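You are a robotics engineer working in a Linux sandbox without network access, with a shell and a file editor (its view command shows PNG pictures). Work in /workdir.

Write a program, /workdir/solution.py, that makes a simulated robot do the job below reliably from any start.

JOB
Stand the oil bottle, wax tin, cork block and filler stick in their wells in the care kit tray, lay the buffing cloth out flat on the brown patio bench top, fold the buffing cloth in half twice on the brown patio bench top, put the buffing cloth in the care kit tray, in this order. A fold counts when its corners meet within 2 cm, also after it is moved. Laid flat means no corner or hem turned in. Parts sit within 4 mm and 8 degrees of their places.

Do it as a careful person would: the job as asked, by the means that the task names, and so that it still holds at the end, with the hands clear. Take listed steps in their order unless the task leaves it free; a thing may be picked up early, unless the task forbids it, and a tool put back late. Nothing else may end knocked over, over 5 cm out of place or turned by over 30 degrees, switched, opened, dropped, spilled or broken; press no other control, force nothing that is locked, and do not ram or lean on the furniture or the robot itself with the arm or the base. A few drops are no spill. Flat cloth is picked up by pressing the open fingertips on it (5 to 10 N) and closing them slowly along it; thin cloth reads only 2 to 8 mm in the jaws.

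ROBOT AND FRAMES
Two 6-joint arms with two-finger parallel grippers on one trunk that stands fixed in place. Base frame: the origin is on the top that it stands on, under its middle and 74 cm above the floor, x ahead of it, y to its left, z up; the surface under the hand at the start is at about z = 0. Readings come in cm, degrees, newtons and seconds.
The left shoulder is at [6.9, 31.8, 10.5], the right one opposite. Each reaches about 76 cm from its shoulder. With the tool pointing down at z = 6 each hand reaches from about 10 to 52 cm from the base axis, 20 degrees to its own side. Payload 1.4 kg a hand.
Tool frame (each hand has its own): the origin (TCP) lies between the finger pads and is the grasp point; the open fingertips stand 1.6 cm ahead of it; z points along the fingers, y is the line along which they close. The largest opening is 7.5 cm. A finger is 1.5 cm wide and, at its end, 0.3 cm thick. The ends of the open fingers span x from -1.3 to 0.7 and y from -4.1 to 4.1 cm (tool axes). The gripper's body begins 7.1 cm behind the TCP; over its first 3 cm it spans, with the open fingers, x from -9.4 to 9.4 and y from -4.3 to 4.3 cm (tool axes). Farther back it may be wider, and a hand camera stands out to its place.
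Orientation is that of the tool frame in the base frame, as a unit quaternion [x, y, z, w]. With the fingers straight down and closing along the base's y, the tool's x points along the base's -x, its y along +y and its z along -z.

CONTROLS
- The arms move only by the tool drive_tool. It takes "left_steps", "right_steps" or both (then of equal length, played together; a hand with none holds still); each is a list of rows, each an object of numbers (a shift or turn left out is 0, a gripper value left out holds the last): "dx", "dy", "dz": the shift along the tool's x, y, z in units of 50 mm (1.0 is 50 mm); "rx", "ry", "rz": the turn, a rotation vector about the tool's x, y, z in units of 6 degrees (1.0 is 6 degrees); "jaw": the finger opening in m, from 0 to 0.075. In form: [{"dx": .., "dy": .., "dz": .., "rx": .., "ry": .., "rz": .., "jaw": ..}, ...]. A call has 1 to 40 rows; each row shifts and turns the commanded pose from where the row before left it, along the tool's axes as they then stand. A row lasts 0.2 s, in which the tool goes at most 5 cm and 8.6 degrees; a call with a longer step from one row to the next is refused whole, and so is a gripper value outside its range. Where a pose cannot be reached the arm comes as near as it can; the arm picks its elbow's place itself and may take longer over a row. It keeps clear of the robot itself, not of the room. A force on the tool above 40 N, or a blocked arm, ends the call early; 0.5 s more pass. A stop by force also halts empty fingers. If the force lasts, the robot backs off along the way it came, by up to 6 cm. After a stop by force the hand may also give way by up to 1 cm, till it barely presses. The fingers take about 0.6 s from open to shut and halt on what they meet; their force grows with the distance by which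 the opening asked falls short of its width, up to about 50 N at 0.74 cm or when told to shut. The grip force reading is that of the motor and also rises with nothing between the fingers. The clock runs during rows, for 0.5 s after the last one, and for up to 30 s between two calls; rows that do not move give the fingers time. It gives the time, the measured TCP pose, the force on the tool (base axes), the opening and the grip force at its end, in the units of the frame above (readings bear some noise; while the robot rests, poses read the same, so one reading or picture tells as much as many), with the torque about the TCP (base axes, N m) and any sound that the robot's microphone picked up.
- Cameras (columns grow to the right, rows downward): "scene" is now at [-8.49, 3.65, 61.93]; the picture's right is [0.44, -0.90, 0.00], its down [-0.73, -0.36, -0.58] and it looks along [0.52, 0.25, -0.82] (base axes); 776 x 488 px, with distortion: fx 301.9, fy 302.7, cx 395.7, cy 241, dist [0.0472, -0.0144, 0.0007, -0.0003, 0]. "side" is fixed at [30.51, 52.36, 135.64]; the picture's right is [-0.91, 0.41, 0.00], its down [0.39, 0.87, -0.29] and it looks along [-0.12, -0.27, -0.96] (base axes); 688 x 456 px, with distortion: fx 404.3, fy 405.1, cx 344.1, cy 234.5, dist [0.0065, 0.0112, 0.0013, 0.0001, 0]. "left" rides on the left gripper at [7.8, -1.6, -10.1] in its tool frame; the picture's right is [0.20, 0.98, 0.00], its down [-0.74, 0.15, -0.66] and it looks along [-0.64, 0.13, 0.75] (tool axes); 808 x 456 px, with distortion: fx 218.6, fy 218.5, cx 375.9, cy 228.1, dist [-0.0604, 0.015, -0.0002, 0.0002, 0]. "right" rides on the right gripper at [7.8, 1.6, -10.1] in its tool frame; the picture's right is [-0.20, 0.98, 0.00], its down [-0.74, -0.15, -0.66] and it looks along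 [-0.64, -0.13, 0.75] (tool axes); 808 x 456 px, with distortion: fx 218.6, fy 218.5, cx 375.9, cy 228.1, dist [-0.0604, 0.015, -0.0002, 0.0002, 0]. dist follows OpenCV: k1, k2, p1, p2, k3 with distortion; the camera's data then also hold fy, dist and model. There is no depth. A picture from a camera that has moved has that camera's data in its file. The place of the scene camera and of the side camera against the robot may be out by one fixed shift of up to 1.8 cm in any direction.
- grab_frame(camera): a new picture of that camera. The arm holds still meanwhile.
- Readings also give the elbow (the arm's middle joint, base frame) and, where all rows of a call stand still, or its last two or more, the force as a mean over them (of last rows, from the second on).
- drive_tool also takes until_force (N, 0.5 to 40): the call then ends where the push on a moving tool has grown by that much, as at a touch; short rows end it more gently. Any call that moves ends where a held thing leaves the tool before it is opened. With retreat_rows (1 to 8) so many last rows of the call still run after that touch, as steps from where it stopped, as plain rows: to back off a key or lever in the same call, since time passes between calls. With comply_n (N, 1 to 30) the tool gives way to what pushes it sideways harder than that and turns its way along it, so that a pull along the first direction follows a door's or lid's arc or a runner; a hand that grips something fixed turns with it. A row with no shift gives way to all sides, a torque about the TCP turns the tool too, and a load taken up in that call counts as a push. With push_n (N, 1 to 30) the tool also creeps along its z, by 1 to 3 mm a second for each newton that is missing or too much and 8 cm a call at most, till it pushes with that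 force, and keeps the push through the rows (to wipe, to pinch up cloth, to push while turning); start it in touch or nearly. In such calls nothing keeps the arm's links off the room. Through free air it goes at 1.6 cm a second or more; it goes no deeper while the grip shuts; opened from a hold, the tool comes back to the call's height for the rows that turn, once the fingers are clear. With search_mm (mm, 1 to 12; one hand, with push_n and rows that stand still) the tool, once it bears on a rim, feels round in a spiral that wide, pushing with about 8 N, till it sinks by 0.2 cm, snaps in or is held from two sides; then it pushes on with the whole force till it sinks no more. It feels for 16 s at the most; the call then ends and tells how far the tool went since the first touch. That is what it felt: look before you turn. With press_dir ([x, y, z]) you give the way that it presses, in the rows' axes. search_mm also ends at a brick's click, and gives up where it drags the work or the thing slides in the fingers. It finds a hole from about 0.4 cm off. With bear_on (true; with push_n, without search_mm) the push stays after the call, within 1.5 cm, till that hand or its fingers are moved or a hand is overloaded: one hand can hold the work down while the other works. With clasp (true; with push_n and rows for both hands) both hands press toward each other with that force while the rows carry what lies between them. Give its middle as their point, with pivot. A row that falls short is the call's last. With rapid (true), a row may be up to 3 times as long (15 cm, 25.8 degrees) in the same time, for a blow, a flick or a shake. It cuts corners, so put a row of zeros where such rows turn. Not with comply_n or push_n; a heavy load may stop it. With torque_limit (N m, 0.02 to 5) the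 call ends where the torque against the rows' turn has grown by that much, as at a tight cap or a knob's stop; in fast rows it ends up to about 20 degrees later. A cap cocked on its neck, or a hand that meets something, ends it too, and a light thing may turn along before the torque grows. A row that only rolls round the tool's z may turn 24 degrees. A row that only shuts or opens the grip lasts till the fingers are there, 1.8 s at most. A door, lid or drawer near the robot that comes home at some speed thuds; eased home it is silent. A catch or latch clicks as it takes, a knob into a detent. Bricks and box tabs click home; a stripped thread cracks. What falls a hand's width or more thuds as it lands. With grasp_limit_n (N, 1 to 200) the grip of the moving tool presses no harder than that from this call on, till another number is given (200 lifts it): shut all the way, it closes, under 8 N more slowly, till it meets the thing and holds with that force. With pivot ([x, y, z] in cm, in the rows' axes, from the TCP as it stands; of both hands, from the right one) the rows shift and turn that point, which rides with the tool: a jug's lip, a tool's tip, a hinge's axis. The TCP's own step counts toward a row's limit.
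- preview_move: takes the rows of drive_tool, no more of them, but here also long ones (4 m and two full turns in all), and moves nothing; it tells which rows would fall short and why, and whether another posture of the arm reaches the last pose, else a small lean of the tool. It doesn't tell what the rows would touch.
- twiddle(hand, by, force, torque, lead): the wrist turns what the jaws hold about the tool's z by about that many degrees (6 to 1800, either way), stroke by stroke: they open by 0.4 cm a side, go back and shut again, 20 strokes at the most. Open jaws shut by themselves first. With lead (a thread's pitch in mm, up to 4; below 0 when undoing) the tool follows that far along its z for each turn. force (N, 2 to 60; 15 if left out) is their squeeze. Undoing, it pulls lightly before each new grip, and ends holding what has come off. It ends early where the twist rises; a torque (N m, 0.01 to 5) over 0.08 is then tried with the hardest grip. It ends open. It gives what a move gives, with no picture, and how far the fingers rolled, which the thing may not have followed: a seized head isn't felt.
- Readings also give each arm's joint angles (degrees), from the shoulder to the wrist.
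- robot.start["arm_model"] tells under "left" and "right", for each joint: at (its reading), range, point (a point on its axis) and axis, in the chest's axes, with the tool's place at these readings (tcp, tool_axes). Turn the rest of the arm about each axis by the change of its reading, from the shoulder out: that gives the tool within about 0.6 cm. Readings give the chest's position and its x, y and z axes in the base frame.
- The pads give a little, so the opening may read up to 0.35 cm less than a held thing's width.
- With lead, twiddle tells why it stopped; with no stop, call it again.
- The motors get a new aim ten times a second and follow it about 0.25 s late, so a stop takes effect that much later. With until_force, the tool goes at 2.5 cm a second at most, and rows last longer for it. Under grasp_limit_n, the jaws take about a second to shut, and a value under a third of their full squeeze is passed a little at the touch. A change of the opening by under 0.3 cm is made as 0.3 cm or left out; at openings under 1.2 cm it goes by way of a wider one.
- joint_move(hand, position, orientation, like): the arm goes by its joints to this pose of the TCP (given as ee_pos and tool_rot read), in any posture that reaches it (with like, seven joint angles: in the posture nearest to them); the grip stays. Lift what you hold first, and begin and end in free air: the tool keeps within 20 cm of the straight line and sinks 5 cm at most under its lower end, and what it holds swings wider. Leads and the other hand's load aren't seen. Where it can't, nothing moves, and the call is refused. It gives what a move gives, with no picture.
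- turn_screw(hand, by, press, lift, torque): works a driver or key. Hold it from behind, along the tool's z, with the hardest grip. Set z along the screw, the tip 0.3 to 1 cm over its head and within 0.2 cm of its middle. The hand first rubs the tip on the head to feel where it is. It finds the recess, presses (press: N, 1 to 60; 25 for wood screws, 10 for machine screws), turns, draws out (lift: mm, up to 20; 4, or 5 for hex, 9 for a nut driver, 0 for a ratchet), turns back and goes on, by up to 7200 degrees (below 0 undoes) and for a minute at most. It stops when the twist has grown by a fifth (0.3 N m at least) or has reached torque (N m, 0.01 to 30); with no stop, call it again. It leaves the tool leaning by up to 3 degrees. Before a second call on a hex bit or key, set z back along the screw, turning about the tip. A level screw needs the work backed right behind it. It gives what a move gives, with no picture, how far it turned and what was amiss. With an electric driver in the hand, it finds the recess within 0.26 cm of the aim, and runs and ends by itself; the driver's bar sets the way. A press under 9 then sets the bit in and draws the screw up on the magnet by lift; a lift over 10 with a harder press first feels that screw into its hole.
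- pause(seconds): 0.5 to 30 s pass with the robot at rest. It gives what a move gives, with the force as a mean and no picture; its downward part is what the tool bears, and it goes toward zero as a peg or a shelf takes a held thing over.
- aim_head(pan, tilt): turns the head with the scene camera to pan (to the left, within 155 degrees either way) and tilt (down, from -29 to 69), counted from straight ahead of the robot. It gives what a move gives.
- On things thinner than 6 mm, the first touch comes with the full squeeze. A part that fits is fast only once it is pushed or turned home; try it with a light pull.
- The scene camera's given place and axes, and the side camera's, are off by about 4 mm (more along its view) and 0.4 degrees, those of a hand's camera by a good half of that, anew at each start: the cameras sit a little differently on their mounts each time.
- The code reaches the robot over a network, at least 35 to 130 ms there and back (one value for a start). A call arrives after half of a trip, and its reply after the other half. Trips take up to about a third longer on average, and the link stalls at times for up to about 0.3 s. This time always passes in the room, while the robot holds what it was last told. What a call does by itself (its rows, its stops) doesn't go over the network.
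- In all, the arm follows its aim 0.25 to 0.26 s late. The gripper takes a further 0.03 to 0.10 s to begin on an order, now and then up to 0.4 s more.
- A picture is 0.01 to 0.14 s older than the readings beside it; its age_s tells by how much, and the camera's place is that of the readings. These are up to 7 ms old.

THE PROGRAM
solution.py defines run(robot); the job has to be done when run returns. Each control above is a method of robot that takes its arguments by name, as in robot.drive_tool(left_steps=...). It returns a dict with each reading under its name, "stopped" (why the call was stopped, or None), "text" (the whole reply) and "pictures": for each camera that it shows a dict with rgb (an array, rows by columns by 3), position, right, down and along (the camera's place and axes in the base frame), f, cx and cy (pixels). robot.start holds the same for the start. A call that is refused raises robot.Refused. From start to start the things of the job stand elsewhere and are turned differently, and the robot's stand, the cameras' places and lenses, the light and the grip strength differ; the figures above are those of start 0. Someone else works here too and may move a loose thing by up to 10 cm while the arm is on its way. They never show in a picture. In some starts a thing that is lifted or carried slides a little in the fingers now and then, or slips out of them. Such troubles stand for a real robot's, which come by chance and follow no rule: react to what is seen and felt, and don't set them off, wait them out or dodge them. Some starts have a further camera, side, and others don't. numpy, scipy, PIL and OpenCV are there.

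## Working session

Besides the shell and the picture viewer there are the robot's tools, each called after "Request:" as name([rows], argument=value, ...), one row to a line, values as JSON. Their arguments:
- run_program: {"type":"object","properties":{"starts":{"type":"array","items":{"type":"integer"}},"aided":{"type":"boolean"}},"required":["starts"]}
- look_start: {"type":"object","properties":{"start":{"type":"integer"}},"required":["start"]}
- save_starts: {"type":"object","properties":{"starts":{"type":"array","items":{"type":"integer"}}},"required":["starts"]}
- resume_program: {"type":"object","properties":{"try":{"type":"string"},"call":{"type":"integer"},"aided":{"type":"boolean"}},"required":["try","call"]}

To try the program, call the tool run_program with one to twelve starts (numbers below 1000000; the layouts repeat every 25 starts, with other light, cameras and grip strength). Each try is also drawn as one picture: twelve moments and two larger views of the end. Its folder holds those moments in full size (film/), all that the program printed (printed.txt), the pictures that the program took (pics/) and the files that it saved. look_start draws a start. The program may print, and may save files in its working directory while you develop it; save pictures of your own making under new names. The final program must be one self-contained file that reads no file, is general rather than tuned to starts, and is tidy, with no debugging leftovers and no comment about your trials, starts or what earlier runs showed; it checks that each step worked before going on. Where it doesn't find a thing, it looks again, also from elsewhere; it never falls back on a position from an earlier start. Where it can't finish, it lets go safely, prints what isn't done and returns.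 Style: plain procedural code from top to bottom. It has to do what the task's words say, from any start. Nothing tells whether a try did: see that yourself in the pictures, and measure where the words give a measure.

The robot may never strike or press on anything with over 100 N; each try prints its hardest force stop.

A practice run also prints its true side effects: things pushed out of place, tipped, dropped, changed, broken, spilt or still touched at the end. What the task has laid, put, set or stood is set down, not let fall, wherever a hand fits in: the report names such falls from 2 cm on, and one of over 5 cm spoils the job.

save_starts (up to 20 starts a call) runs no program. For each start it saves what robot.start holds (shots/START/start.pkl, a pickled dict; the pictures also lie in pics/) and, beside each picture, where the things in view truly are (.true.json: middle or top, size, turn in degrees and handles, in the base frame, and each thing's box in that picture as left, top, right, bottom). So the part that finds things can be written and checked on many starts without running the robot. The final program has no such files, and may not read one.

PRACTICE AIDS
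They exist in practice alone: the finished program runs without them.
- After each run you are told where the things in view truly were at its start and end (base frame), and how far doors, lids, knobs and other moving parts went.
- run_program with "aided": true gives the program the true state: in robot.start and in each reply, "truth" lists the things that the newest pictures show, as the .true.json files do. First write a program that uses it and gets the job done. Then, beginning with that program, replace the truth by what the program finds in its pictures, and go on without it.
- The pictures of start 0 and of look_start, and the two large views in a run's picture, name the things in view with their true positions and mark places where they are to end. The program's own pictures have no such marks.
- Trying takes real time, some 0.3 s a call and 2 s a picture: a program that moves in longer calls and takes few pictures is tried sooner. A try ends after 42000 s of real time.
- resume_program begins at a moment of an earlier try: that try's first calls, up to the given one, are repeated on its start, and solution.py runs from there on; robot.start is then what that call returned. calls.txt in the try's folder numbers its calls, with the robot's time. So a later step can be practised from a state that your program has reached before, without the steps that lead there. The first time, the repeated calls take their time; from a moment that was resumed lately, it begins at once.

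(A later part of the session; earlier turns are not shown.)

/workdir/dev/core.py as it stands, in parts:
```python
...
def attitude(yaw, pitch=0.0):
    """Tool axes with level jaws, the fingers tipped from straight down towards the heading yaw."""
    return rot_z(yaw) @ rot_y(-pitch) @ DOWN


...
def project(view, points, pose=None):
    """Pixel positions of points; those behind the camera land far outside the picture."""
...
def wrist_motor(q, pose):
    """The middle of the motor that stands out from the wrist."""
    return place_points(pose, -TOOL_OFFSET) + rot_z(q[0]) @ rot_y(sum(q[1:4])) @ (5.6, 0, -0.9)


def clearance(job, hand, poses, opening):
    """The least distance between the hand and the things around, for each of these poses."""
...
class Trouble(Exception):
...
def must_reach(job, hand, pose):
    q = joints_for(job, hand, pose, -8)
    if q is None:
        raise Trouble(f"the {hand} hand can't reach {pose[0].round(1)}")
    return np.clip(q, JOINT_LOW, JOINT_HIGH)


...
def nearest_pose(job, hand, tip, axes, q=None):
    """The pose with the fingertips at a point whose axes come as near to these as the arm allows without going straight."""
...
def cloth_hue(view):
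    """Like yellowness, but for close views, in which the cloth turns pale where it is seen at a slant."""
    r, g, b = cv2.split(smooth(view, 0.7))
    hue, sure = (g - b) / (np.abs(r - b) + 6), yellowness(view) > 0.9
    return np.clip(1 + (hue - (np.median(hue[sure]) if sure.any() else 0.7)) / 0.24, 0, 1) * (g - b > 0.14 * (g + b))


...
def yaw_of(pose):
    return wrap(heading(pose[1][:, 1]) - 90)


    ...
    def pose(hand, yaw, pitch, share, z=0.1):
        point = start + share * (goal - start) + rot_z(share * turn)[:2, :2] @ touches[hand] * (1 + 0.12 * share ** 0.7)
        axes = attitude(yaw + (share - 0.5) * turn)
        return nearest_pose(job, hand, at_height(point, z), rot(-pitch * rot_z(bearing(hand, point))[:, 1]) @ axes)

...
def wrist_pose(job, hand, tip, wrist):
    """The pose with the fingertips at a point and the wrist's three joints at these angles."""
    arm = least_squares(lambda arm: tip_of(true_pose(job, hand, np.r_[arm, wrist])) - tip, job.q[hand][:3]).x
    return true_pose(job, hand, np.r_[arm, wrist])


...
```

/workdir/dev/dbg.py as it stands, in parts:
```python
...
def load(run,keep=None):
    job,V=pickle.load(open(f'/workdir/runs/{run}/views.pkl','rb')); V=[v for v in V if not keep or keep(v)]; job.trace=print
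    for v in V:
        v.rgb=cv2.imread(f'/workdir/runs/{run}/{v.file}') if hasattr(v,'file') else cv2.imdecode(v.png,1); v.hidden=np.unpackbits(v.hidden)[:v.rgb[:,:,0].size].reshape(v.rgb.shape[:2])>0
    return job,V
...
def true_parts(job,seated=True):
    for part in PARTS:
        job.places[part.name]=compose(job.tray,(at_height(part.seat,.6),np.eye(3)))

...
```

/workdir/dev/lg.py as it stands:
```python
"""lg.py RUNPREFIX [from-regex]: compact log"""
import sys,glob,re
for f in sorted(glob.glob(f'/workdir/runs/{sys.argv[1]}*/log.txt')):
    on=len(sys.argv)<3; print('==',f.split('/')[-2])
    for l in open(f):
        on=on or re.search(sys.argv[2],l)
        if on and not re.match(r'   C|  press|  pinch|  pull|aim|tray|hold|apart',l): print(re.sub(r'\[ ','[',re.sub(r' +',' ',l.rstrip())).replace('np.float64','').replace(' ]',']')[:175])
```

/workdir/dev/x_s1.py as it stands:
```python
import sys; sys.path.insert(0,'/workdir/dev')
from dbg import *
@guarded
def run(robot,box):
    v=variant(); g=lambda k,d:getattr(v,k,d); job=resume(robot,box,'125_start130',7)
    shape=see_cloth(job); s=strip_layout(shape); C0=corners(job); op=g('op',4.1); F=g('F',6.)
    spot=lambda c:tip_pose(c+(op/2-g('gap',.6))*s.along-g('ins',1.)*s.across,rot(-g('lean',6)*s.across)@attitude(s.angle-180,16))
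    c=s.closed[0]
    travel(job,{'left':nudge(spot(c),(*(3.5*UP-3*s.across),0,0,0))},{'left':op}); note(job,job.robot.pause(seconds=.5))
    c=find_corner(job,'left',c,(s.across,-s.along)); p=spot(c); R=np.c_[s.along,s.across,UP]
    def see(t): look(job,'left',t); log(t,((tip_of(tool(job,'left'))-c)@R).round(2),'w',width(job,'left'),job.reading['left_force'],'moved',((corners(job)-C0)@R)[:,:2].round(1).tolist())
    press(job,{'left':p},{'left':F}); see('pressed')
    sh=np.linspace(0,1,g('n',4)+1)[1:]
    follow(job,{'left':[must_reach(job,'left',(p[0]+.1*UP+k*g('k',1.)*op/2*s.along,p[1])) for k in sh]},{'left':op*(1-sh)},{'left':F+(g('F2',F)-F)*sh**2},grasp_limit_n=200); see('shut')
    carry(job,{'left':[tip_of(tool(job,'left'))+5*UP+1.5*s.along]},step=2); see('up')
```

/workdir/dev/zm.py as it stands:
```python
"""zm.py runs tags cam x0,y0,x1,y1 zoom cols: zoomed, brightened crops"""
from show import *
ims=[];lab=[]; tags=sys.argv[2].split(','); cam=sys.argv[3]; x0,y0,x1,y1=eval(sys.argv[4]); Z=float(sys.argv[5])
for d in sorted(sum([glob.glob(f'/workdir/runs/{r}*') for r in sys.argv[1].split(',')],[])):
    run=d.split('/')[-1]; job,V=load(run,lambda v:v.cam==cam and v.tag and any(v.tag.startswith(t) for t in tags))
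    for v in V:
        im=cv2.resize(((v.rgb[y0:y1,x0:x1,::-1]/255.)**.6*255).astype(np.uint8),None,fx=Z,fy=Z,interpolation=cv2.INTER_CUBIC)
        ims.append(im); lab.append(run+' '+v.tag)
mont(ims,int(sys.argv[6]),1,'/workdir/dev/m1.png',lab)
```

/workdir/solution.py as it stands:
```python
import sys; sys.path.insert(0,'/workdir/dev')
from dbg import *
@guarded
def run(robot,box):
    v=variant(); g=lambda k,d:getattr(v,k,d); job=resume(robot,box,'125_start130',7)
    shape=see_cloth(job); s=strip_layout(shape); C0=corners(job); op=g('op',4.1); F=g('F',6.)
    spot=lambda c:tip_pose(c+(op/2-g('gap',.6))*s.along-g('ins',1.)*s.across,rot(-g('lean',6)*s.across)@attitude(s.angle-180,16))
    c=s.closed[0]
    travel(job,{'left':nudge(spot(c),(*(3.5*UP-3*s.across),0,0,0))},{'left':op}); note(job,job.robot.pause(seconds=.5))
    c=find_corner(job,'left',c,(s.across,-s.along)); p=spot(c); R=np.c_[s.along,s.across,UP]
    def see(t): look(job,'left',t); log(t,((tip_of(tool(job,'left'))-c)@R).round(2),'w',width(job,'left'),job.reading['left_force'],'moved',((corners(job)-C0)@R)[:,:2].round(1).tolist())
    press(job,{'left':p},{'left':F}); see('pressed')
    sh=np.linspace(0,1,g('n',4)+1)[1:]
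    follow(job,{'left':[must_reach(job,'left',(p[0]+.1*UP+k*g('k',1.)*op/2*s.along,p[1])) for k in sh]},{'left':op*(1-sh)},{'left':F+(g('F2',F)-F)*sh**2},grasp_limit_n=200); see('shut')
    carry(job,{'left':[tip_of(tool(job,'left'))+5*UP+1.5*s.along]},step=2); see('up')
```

View /workdir/dev/m1.png

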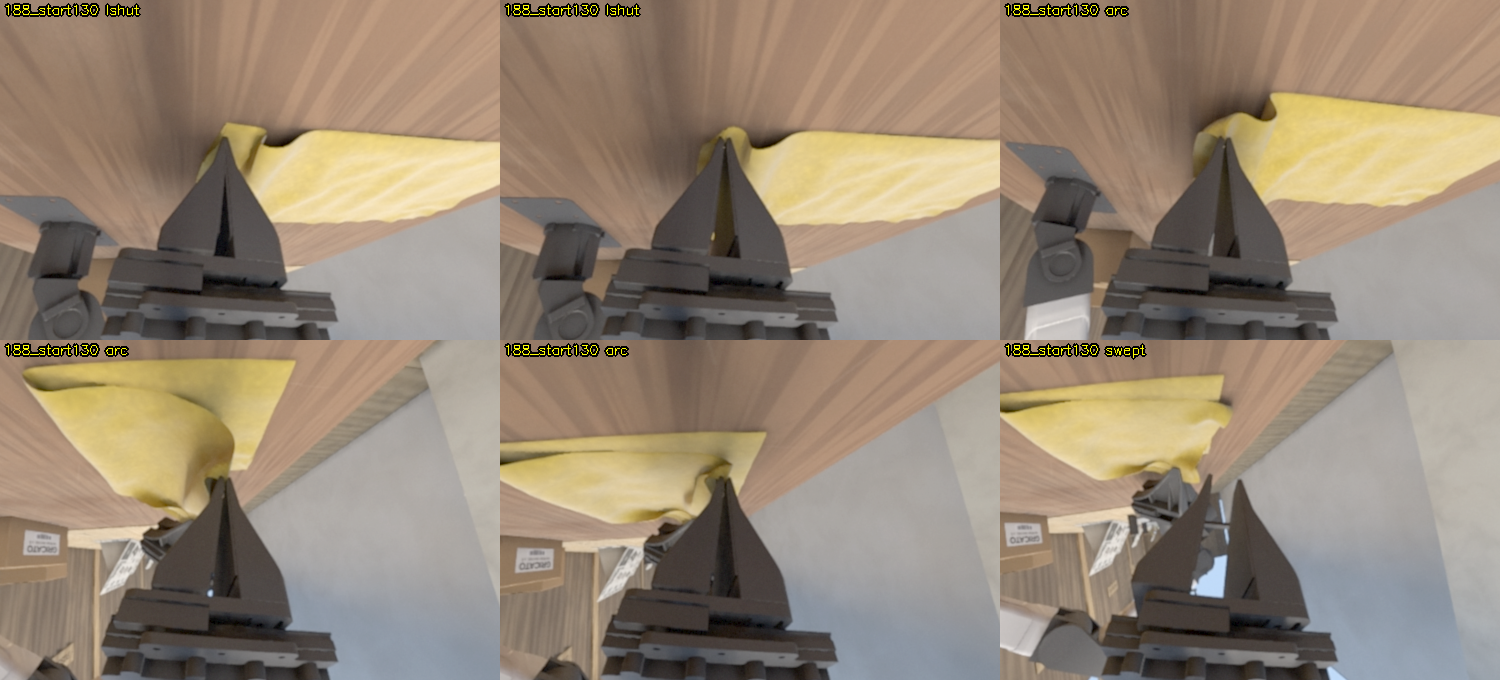

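```bash
cd /workdir/dev; grep -n "" ../runs/188_start130/calls.txt | sed -n '1,3p;364,369p;441,446p' | cut -c1-120; ls ../runs/188_start130/*.pkl; sed -i "s/'125_start130',7/'188_start130',9/" x_s1.py; cp x_s1.py ../solution.py; printf "F=6\nF=6,lean=3,k=1.3\nF=12,k=1.3,F2=5" > queue.txt
```

```text
1:1 2.2 s drive_tool
2:2 5.6 s drive_tool
3:3 6.9 s aim_head
364:364 696.7 s drive_tool
365:365 704.4 s drive_tool
366:366 704.5 s grab_frame
367:367 713.1 s drive_tool
368:368 714.1 s pause
369:369 714.2 s grab_frame
441:441 794.6 s grab_frame
442:442 801.9 s drive_tool
443:443 802.0 s grab_frame
444:444 803.6 s aim_head
445:445 803.7 s grab_frame
446:446 809.4 s drive_tool
../runs/188_start130/job_1.pkl
../runs/188_start130/job_115.pkl
../runs/188_start130/job_86.pkl
../runs/188_start130/job_88.pkl
../runs/188_start130/job_9.pkl
../runs/188_start130/job_96.pkl
../runs/188_start130/views.pkl
```

Request:
resume_program(try="188_start130", call=366, aided=true)

```text
start 130: the program ran to its end; ended at 722 s after 12 calls; force stops 0; side effects: ck cloth is still touched; picture: runs/192_start130/film.png
truly, at the start (base frame, cm): worktop oil bottle middle [50.2, 34.7, 5.2], turned 119.0 degrees; wax tin middle [39.8, -10.5, 1.9], turned -20.0 degrees; cork block middle [54.2, 0.0, 1.9], turned 137.0 degrees; filler stick middle [59.3, 22.9, 3.4], turned 0.0 degrees; buffing cloth middle [9.4, 66.1, 2.1], its own corners [[22.5, 68.5, 0.4], [10.2, 70.7, 0.1], [-3.1, 69.0, 0.1], [5.3, 56.1, 0.1]], 20% lying open; brown patio bench top top [27.0, -15.0, 0.0], turned -90.0 degrees; care kit tray top [28.6, 17.0, 0.6], turned -90.0 degrees; care kit tray middle [32.5, 17.0, 1.8], turned 90.0 degrees
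truly, at the end (base frame, cm): worktop oil bottle middle [44.7, 8.1, 5.8], turned 55.0 degrees; wax tin middle [44.5, 14.8, 2.5], turned -19.0 degrees; cork block middle [44.6, 21.9, 2.5], turned -90.0 degrees; filler stick middle [44.7, 26.8, 4.0], turned -13.0 degrees; buffing cloth middle [40.1, -18.4, 0.7], its own corners [[21.8, -22.4, 0.3], [56.5, -27.8, 0.3], [57.0, -28.2, 0.2], [21.9, -23.0, 0.1]], 47% lying open; brown patio bench top top [27.0, -15.0, 0.0], turned -90.0 degrees; care kit tray top [28.6, 17.0, 0.6], turned -90.0 degrees; care kit carton middle [4.5, -61.0, 5.5], turned 96.0 degrees; care kit tray middle [32.5, 17.0, 1.8], turned 90.0 degrees
```

```bash
cd /workdir/dev; python3 lg.py 192
```

```text
== 192_start130
VARIANT F=6
 edge 13 edge 8 edge 13 edge 8 corner left [-0.63 -0.07]
pressed [1.52 -0.93 0.61] w 4.06 [1.5, -2.7, 10.0] moved [[0.0, 0.0], [0.0, 0.0], [0.0, 0.0], [0.0, 0.0]]
shut [2.75 -0.83 0.46] w 0.33 [-5.6, 6.0, 5.5] moved [[-0.9, 1.7], [-0.4, 0.4], [-0.4, 0.4], [-0.9, 1.5]]
up [4.6 -0.86 5.88] w 0.33 [-4.1, 4.8, -1.8] moved [[-0.3, 3.7], [-0.4, 0.4], [-0.4, 0.4], [-0.5, 3.3]]
```

Request:
resume_program(try="188_start130", call=366, aided=true)

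```text
start 130: the program ran to its end; ended at 722 s after 12 calls; force stops 0; side effects: ck cloth is still touched; picture: runs/193_start130/film.png
truly, at the start (base frame, cm): worktop oil bottle middle [50.2, 34.7, 5.2], turned 119.0 degrees; wax tin middle [39.8, -10.5, 1.9], turned -20.0 degrees; cork block middle [54.2, 0.0, 1.9], turned 137.0 degrees; filler stick middle [59.3, 22.9, 3.4], turned 0.0 degrees; buffing cloth middle [9.4, 66.1, 2.1], its own corners [[22.5, 68.5, 0.4], [10.2, 70.7, 0.1], [-3.1, 69.0, 0.1], [5.3, 56.1, 0.1]], 20% lying open; brown patio bench top top [27.0, -15.0, 0.0], turned -90.0 degrees; care kit tray top [28.6, 17.0, 0.6], turned -90.0 degrees; care kit tray middle [32.5, 17.0, 1.8], turned 90.0 degrees
truly, at the end (base frame, cm): worktop oil bottle middle [44.7, 8.1, 5.8], turned 55.0 degrees; wax tin middle [44.5, 14.8, 2.5], turned -19.0 degrees; cork block middle [44.6, 21.9, 2.5], turned -90.0 degrees; filler stick middle [44.7, 26.8, 4.0], turned -13.0 degrees; buffing cloth middle [39.8, -18.4, 0.8], its own corners [[21.7, -22.6, 0.3], [56.3, -27.6, 0.3], [56.9, -28.1, 0.2], [21.6, -23.5, 0.1]], 46% lying open; brown patio bench top top [27.0, -15.0, 0.0], turned -90.0 degrees; care kit tray top [28.6, 17.0, 0.6], turned -90.0 degrees; care kit carton middle [4.5, -61.0, 5.5], turned 96.0 degrees; care kit tray middle [32.5, 17.0, 1.8], turned 90.0 degrees
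```

Request:
resume_program(try="188_start130", call=366, aided=true)

```text
start 130: the program ran to its end; ended at 721 s after 12 calls; force stops 0; side effects: ck cloth is still touched; picture: runs/194_start130/film.png
truly, at the start (base frame, cm): worktop oil bottle middle [50.2, 34.7, 5.2], turned 119.0 degrees; wax tin middle [39.8, -10.5, 1.9], turned -20.0 degrees; cork block middle [54.2, 0.0, 1.9], turned 137.0 degrees; filler stick middle [59.3, 22.9, 3.4], turned 0.0 degrees; buffing cloth middle [9.4, 66.1, 2.1], its own corners [[22.5, 68.5, 0.4], [10.2, 70.7, 0.1], [-3.1, 69.0, 0.1], [5.3, 56.1, 0.1]], 20% lying open; brown patio bench top top [27.0, -15.0, 0.0], turned -90.0 degrees; care kit tray top [28.6, 17.0, 0.6], turned -90.0 degrees; care kit tray middle [32.5, 17.0, 1.8], turned 90.0 degrees
truly, at the end (base frame, cm): worktop oil bottle middle [44.7, 8.1, 5.8], turned 55.0 degrees; wax tin middle [44.5, 14.8, 2.5], turned -19.0 degrees; cork block middle [44.6, 21.9, 2.5], turned -90.0 degrees; filler stick middle [44.7, 26.8, 4.0], turned -13.0 degrees; buffing cloth middle [40.0, -18.5, 0.7], its own corners [[21.8, -22.9, 0.3], [56.4, -27.7, 0.3], [56.9, -28.1, 0.2], [21.9, -23.6, 0.1]], 46% lying open; brown patio bench top top [27.0, -15.0, 0.0], turned -90.0 degrees; care kit tray top [28.6, 17.0, 0.6], turned -90.0 degrees; care kit carton middle [4.5, -61.0, 5.5], turned 96.0 degrees; care kit tray middle [32.5, 17.0, 1.8], turned 90.0 degrees
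```

```bash
cd /workdir/dev; for r in 193 194; do python3 lg.py $r; done; python3 zm.py 192,193,194 pressed,shut,up left 290,140,490,260 2.4 3
```

```text
== 193_start130
VARIANT F=6,lean=3,k=1.3
 edge 13 edge 8 edge 13 edge 8 corner left [-0.75 -0.01]
pressed [1.43 -1.1 0.52] w 4.06 [1.5, -2.0, 8.8] moved [[0.0, 0.0], [0.0, 0.0], [0.0, 0.0], [0.0, 0.0]]
shut [3.33 -0.86 0.47] w 0.32 [-5.8, 5.9, 4.8] moved [[-1.0, 1.4], [-0.6, 0.6], [-0.5, 0.5], [-1.0, 1.3]]
up [5.15 -0.91 6.18] w 0.32 [-5.1, 6.0, -2.1] moved [[-0.4, 3.6], [-0.6, 0.6], [-0.5, 0.5], [-0.7, 2.8]]
== 194_start130
VARIANT F=12,k=1.3,F2=5
 edge 13 edge 7 edge 13 edge 7 corner left [-0.69 -0.07]
pressed [1.4 -0.99 0.49] w 4.06 [0.2, 1.1, 13.0] moved [[0.0, 0.0], [0.0, 0.0], [0.0, 0.0], [0.0, 0.0]]
shut [3.77 -0.52 1.13] w 0.24 [-4.4, 6.5, 0.7] moved [[-0.8, 1.4], [-0.5, 0.5], [-0.5, 0.5], [-0.7, 1.1]]
up [5.52 -0.59 6.8] w 0.23 [-4.6, 5.5, -2.0] moved [[-0.3, 3.3], [-0.5, 0.5], [-0.5, 0.5], [-0.4, 2.7]]
```

View /workdir/dev/m1.png

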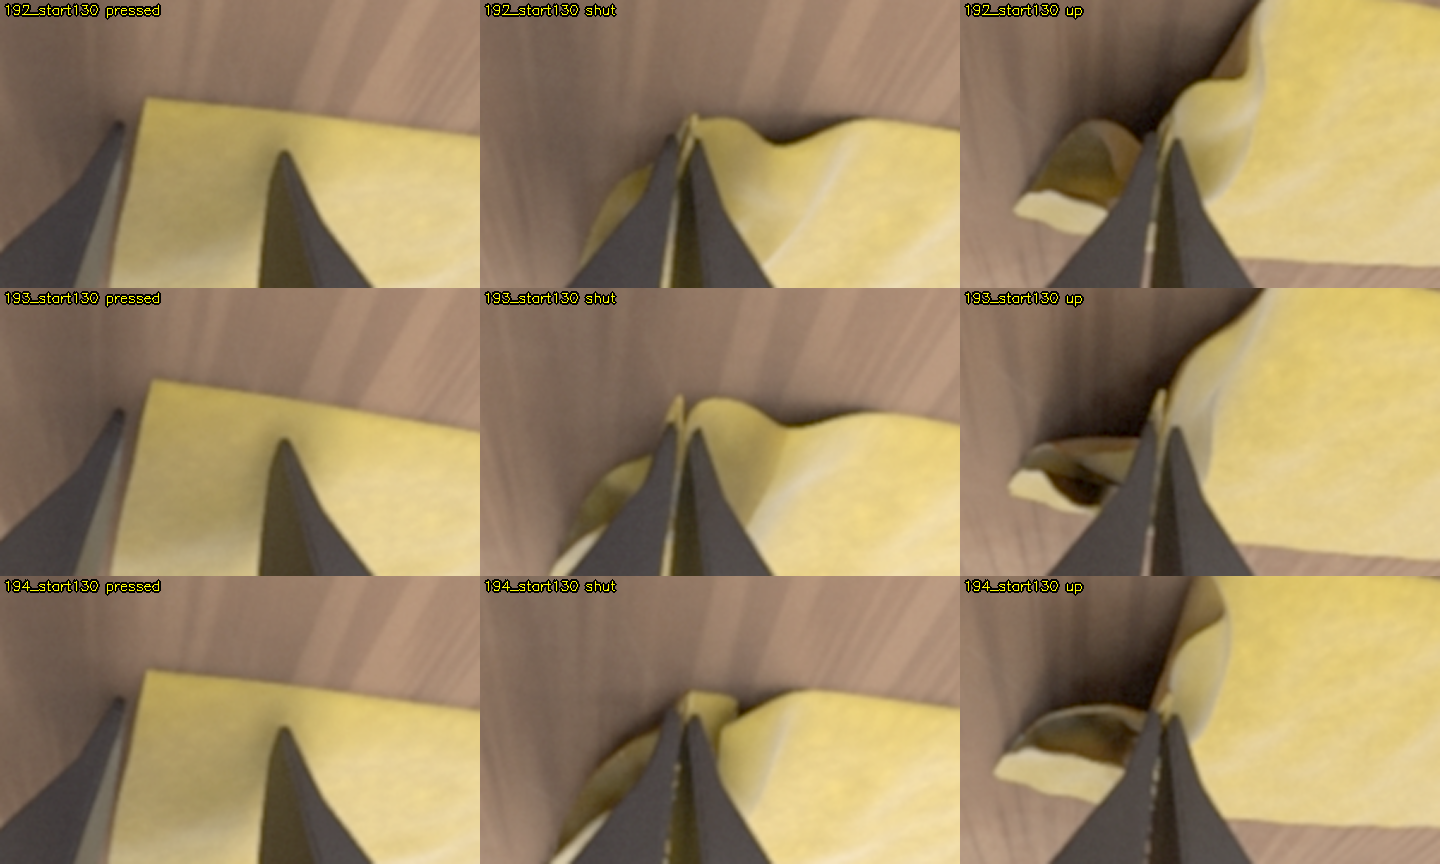

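```bash
cd /workdir/dev; cat > t138.py <<'E'
import sys,glob
from dbg import *
run=os.path.basename(glob.glob(f'../runs/{sys.argv[1]}*')[0]); job,V=load(run,lambda v:v.tag in sys.argv[2].split(',') and v.cam!='scene'); out=[]
for v in [V[int(k)] for k in sys.argv[3].split(',')]:
    C=np.array(v.truth['buffing cloth']['own_corners']); a=v.rgb[:,:,::-1].copy(); m=((cloth_hue(v)>.5)&~v.hidden).astype(np.uint8)
    cv2.drawContours(a,cv2.findContours(m,cv2.RETR_LIST,cv2.CHAIN_APPROX_NONE)[0],-1,(255,0,0),1)
    for p in project(v,C): cv2.circle(a,tuple(np.clip(p,-999,999).astype(int).tolist()),2,(0,0,255),-1)
    out.append(a); print(v.cam,v.pose[0])
out+=[0*out[0]]*(len(out)%2); cv2.imwrite('m1.png',np.vstack([np.hstack(out[i:i+2]) for i in range(0,len(out),2)]))
E
python3 t138.py 188 arc 2,3,4,5
```

```text
left [46.94  0.74 11.58]
right [ 55.54 -33.08  17.21]
left [49.53  1.47  6.82]
right [ 59.28 -32.34  11.78]
```

View /workdir/dev/m1.png

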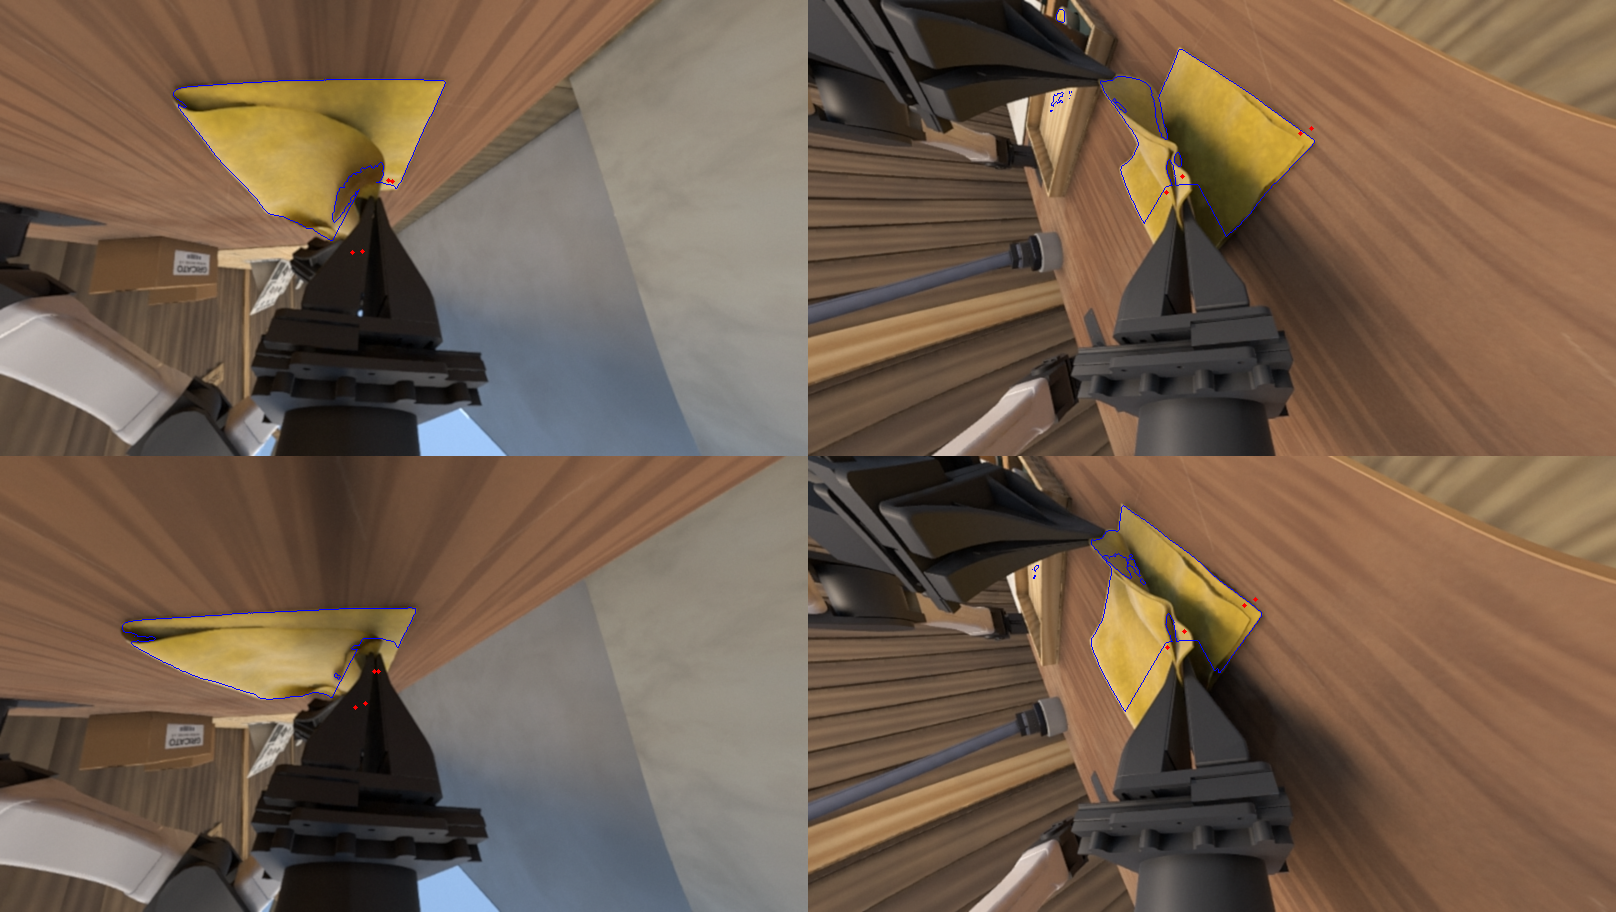

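```bash
cd /workdir/dev; cat > t139.py <<'E'
from dbg import *
job,V=load('188_start130',lambda v:v.cam=='right' and v.tag=='lshut'); job.q=V[0].arms; w=job.q['right'][3:].copy(); print(job.q)
for tray in ((32.5,12),(27.5,12)):
  job.tray=(np.array([*tray,0.]),job.tray[1]); true_parts(job)
  for x in (40,43,46,49,52):
    s=''
    for z,pitch in ((1.2,0),(1.2,10),(7,0),(13,10)):
        p=nearest_pose(job,'left',np.array([x-(z>10)*10-(z>5)*3,-11,z]),attitude(-90,pitch),job.q['left'])
        s+=f" | {p[1][:2,2].round(2)} yaw {yaw_of(p):.0f} cl {clearance(job,'left',[p],2)[0]:.1f}"
    print(tray,x,s)
for x,z,t in ((26,5,.05),(26,10,.2),(26,15,.4),(26,18,.45),(30,16,.55),(36,11,.75),(41,1.7,1),(44,1.7,1),(47,1.7,1),(50,1.7,1)):
    p=wrist_pose(job,'right',np.array([x,-25,z]),w+t*(np.array([-4,45+48*(1-t),-116])-w)); print(x,z,t,must_reach(job,'right',p).round(),'x',p[1][:,0].round(2),'z',p[1][:,2].round(2),clearance(job,'right',[p],0).round(1))
E
python3 t139.py
```

```text
{'left': array([-68.86,  30.79,  -1.95, -47.88,  -1.7 , -22.19]), 'right': array([-27.72,  25.25,  40.91, -26.57,  58.49,  43.45])}
(32.5, 12) 40  | [ 0.16 -0.21] yaw -91 cl 4.2 | [ 0.08 -0.27] yaw -90 cl 3.5 | [ 0.17 -0.23] yaw -91 cl 7.6 | [ 0.05 -0.26] yaw -90 cl 13.4
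(32.5, 12) 43  | [ 0.21 -0.25] yaw -91 cl 1.8 | [ 0.13 -0.32] yaw -89 cl 1.0 | [ 0.22 -0.27] yaw -90 cl 4.9 | [ 0.08 -0.3 ] yaw -90 cl 13.4
(32.5, 12) 46  | [ 0.26 -0.29] yaw -90 cl -0.4 | [ 0.19 -0.36] yaw -89 cl -1.5 | [ 0.26 -0.31] yaw -90 cl 2.6 | [ 0.11 -0.34] yaw -89 cl 12.9
(32.5, 12) 49  | [ 0.32 -0.33] yaw -90 cl -1.3 | [ 0.24 -0.41] yaw -88 cl -2.1 | [ 0.31 -0.34] yaw -90 cl 1.1 | [ 0.15 -0.38] yaw -89 cl 10.4
(32.5, 12) 52  | [ 0.37 -0.36] yaw -90 cl -1.6 | [ 0.3  -0.45] yaw -87 cl -1.3 | [ 0.37 -0.37] yaw -90 cl -0.2 | [ 0.19 -0.41] yaw -88 cl 8.2
(27.5, 12) 40  | [ 0.16 -0.21] yaw -91 cl 0.5 | [ 0.08 -0.27] yaw -90 cl -0.3 | [ 0.17 -0.23] yaw -91 cl 3.8 | [ 0.05 -0.26] yaw -90 cl 13.4
(27.5, 12) 43  | [ 0.21 -0.25] yaw -91 cl -0.3 | [ 0.13 -0.32] yaw -89 cl -1.0 | [ 0.22 -0.27] yaw -90 cl 2.4 | [ 0.08 -0.3 ] yaw -90 cl 11.5
(27.5, 12) 46  | [ 0.26 -0.29] yaw -90 cl -1.0 | [ 0.19 -0.36] yaw -89 cl -1.2 | [ 0.26 -0.31] yaw -90 cl 1.0 | [ 0.11 -0.34] yaw -89 cl 9.4
(27.5, 12) 49  | [ 0.32 -0.33] yaw -90 cl 0.7 | [ 0.24 -0.41] yaw -88 cl 1.1 | [ 0.31 -0.34] yaw -90 cl 0.2 | [ 0.15 -0.38] yaw -89 cl 7.6
(27.5, 12) 52  | [ 0.37 -0.36] yaw -90 cl 3.1 | [ 0.3  -0.45] yaw -87 cl 2.9 | [ 0.37 -0.37] yaw -90 cl 1.4 | [ 0.19 -0.41] yaw -88 cl 6.5
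26 5 0.05 [-30.  13.  42. -25.  60.  35.] x [-0.98  0.2  -0.07] z [ 0.21  0.87 -0.44] [1.2]
26 10 0.2 [-37.  -1.  46. -22.  63.  12.] x [-0.85  0.49  0.2 ] z [ 0.38  0.82 -0.42] [0.1]
26 15 0.4 [-44. -19.  49. -18.  65. -20.] x [-0.53  0.69  0.49] z [ 0.55  0.72 -0.43] [2.4]
26 18 0.45 [-46. -32.  47. -16.  64. -28.] x [-0.5   0.78  0.37] z [ 0.64  0.62 -0.45] [3.3]
30 16 0.55 [-35.  -2.  38. -14.  63. -44.] x [-0.2   0.51  0.83] z [ 0.35  0.83 -0.43] [8.8]
36 11 0.75 [-26.  23.  23. -10.  57. -76.] x [0.47 0.36 0.81] z [ 0.06  0.9  -0.43] [5.2]
41 1.7 1 [ -18.   45.    1.   -4.   45. -116.] x [0.89 0.41 0.2 ] z [-0.26  0.82 -0.52] [0.3]
44 1.7 1 [ -16.   48.   -6.   -4.   45. -116.] x [0.86 0.44 0.26] z [-0.24  0.8  -0.56] [0.3]
47 1.7 1 [ -15.   51.  -14.   -4.   45. -116.] x [0.83 0.46 0.32] z [-0.21  0.78 -0.59] [0.3]
50 1.7 1 [ -14.   54.  -23.   -4.   45. -116.] x [0.79 0.49 0.37] z [-0.17  0.76 -0.63] [0.3]
```

```bash
cd /workdir/dev; cat > t139.py <<'E'
from dbg import *
job,V=load('188_start130',lambda v:v.cam=='right' and v.tag=='lshut'); job.q=V[0].arms
for y in (-11.2,-13):
 for tray in ((32.5,12),(27.5,12)):
  job.tray=(np.array([*tray,0.]),job.tray[1]); true_parts(job)
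  for x in (43,46,49,52):
    s=''
    for yaw in (-135,-120,-105,-90,-75,-60,-45):
        P=[nearest_pose(job,'left',np.array([x+dx,y,z]),attitude(yaw,0),job.q['left']) for dx,z in ((-3,6),(0,1.2),(2,1.2),(4,1.2))]
        s+=f" {clearance(job,'left',P,2).min():5.1f}"
    print(y,tray,x,s)
E
python3 t139.py
```

```text
-11.2 (32.5, 12) 43    1.6  -0.1  -0.8  -0.8   1.1   2.2   2.4
-11.2 (32.5, 12) 46    2.7   0.1  -1.0  -1.3  -1.0   1.2   1.5
-11.2 (32.5, 12) 49    3.6   1.3  -1.3  -1.4  -1.3  -0.4   1.0
-11.2 (32.5, 12) 52    3.8   2.4  -0.2  -1.4  -1.0  -0.5   0.3
-11.2 (27.5, 12) 43    4.4   2.0  -0.1  -0.6  -0.6   0.2   2.4
-11.2 (27.5, 12) 46    4.6   2.9   1.0  -0.8  -0.5  -0.0   1.5
-11.2 (27.5, 12) 49    4.2   4.1   1.8   0.1  -0.2   0.1   1.0
-11.2 (27.5, 12) 52    3.8   3.8   3.5   1.2   0.2   0.5   1.0
-13 (32.5, 12) 43    2.8   0.9   0.4   0.5   2.0   2.1   3.2
-13 (32.5, 12) 46    3.2   0.8   0.0   0.1   0.4   1.3   2.8
-13 (32.5, 12) 49    4.0   1.9  -0.1   0.0   0.2   0.9   2.1
-13 (32.5, 12) 52    3.6   3.0   0.7  -0.1  -0.1   0.1   1.3
-13 (27.5, 12) 43    4.8   2.4   0.7   0.6   0.8   1.7   3.2
-13 (27.5, 12) 46    4.4   3.4   1.4   0.5   0.8   1.3   2.8
-13 (27.5, 12) 49    4.0   3.9   2.3   0.8   1.0   1.1   2.1
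-13 (27.5, 12) 52    3.6   3.6   3.3   1.3   0.9   1.1   1.4
```

```bash
cd /workdir/dev; cat > t139.py <<'E'
from dbg import *
job,V=load('188_start130',lambda v:v.cam=='right' and v.tag=='lshut'); job.q=V[0].arms; w=job.q['right'][3:].copy()
for x in (25.5,27):
  for z in (3,4.5,7,9,11,12.5):
    s=''
    for t in (0,.05,.1,.2,.3,.4,.5,.6):
        p=wrist_pose(job,'right',np.array([x,-25,z]),w+t*(np.array([-4,45+48*(1-t),-116])-w)); q=must_reach(job,'right',p); s+=f" {clearance(job,'right',[p],0)[0]:5.1f}/{wrist_motor(q,p)[2]-3.4:4.1f}"
    print(x,z,s)
E
python3 t139.py
```

```text
25.5 3    1.2/ 4.6   1.1/ 2.0  -1.5/-0.5  -5.3/-5.3  -6.3/-8.8  -7.9/-10.6  -8.6/-10.8  -7.5/-10.2
25.5 4.5    0.5/ 7.7   0.9/ 5.2   1.2/ 2.5  -3.1/-2.5  -4.7/-6.4  -5.8/-8.6  -6.9/-9.1  -6.0/-8.6
25.5 7   -0.7/13.0  -0.7/10.7  -0.1/ 8.1   1.3/ 2.9  -1.5/-1.6  -2.0/-4.7  -3.6/-5.8  -3.2/-5.6
25.5 9   -1.5/17.0  -1.9/15.0  -1.4/12.8   0.1/ 7.8   1.7/ 3.1   0.9/-0.5  -0.6/-2.2  -1.3/-2.3
25.5 11   -2.0/20.5  -2.4/19.0  -1.9/17.1  -0.2/12.8   3.4/ 8.4   2.9/ 4.8   2.6/ 2.7  -0.2/ 2.6
25.5 12.5   -2.2/22.8  -2.5/21.6  -2.2/20.0  -0.5/16.4   3.2/12.4   2.1/ 9.1   1.9/ 7.1   1.0/ 7.1
27 3    2.6/ 5.2   1.8/ 2.9  -0.7/ 0.6  -4.5/-3.8  -6.0/-7.1  -6.4/-9.1  -7.5/-9.7  -7.1/-9.3
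27 4.5    2.3/ 8.0   2.6/ 5.7   1.9/ 3.4  -2.2/-1.1  -4.2/-4.7  -4.2/-6.9  -5.7/-7.7  -5.3/-7.4
27 7    1.4/12.8   1.4/10.7   1.9/ 8.4   1.9/ 3.9  -0.9/-0.1  -1.1/-2.8  -2.4/-4.0  -2.5/-3.9
27 9    0.7/16.5   0.3/14.6   0.6/12.5   1.7/ 8.1   2.2/ 4.1   1.1/ 1.1   0.9/-0.4   0.1/-0.4
27 11    0.2/19.9  -0.5/18.3  -0.1/16.5   0.8/12.5   4.6/ 8.5   3.8/ 5.5   4.2/ 3.8   3.4/ 3.6
27 12.5   -0.1/22.2  -0.9/20.8  -0.6/19.2   0.5/15.6   4.4/11.9   5.0/ 8.9   4.8/ 7.1   4.2/ 6.9
```

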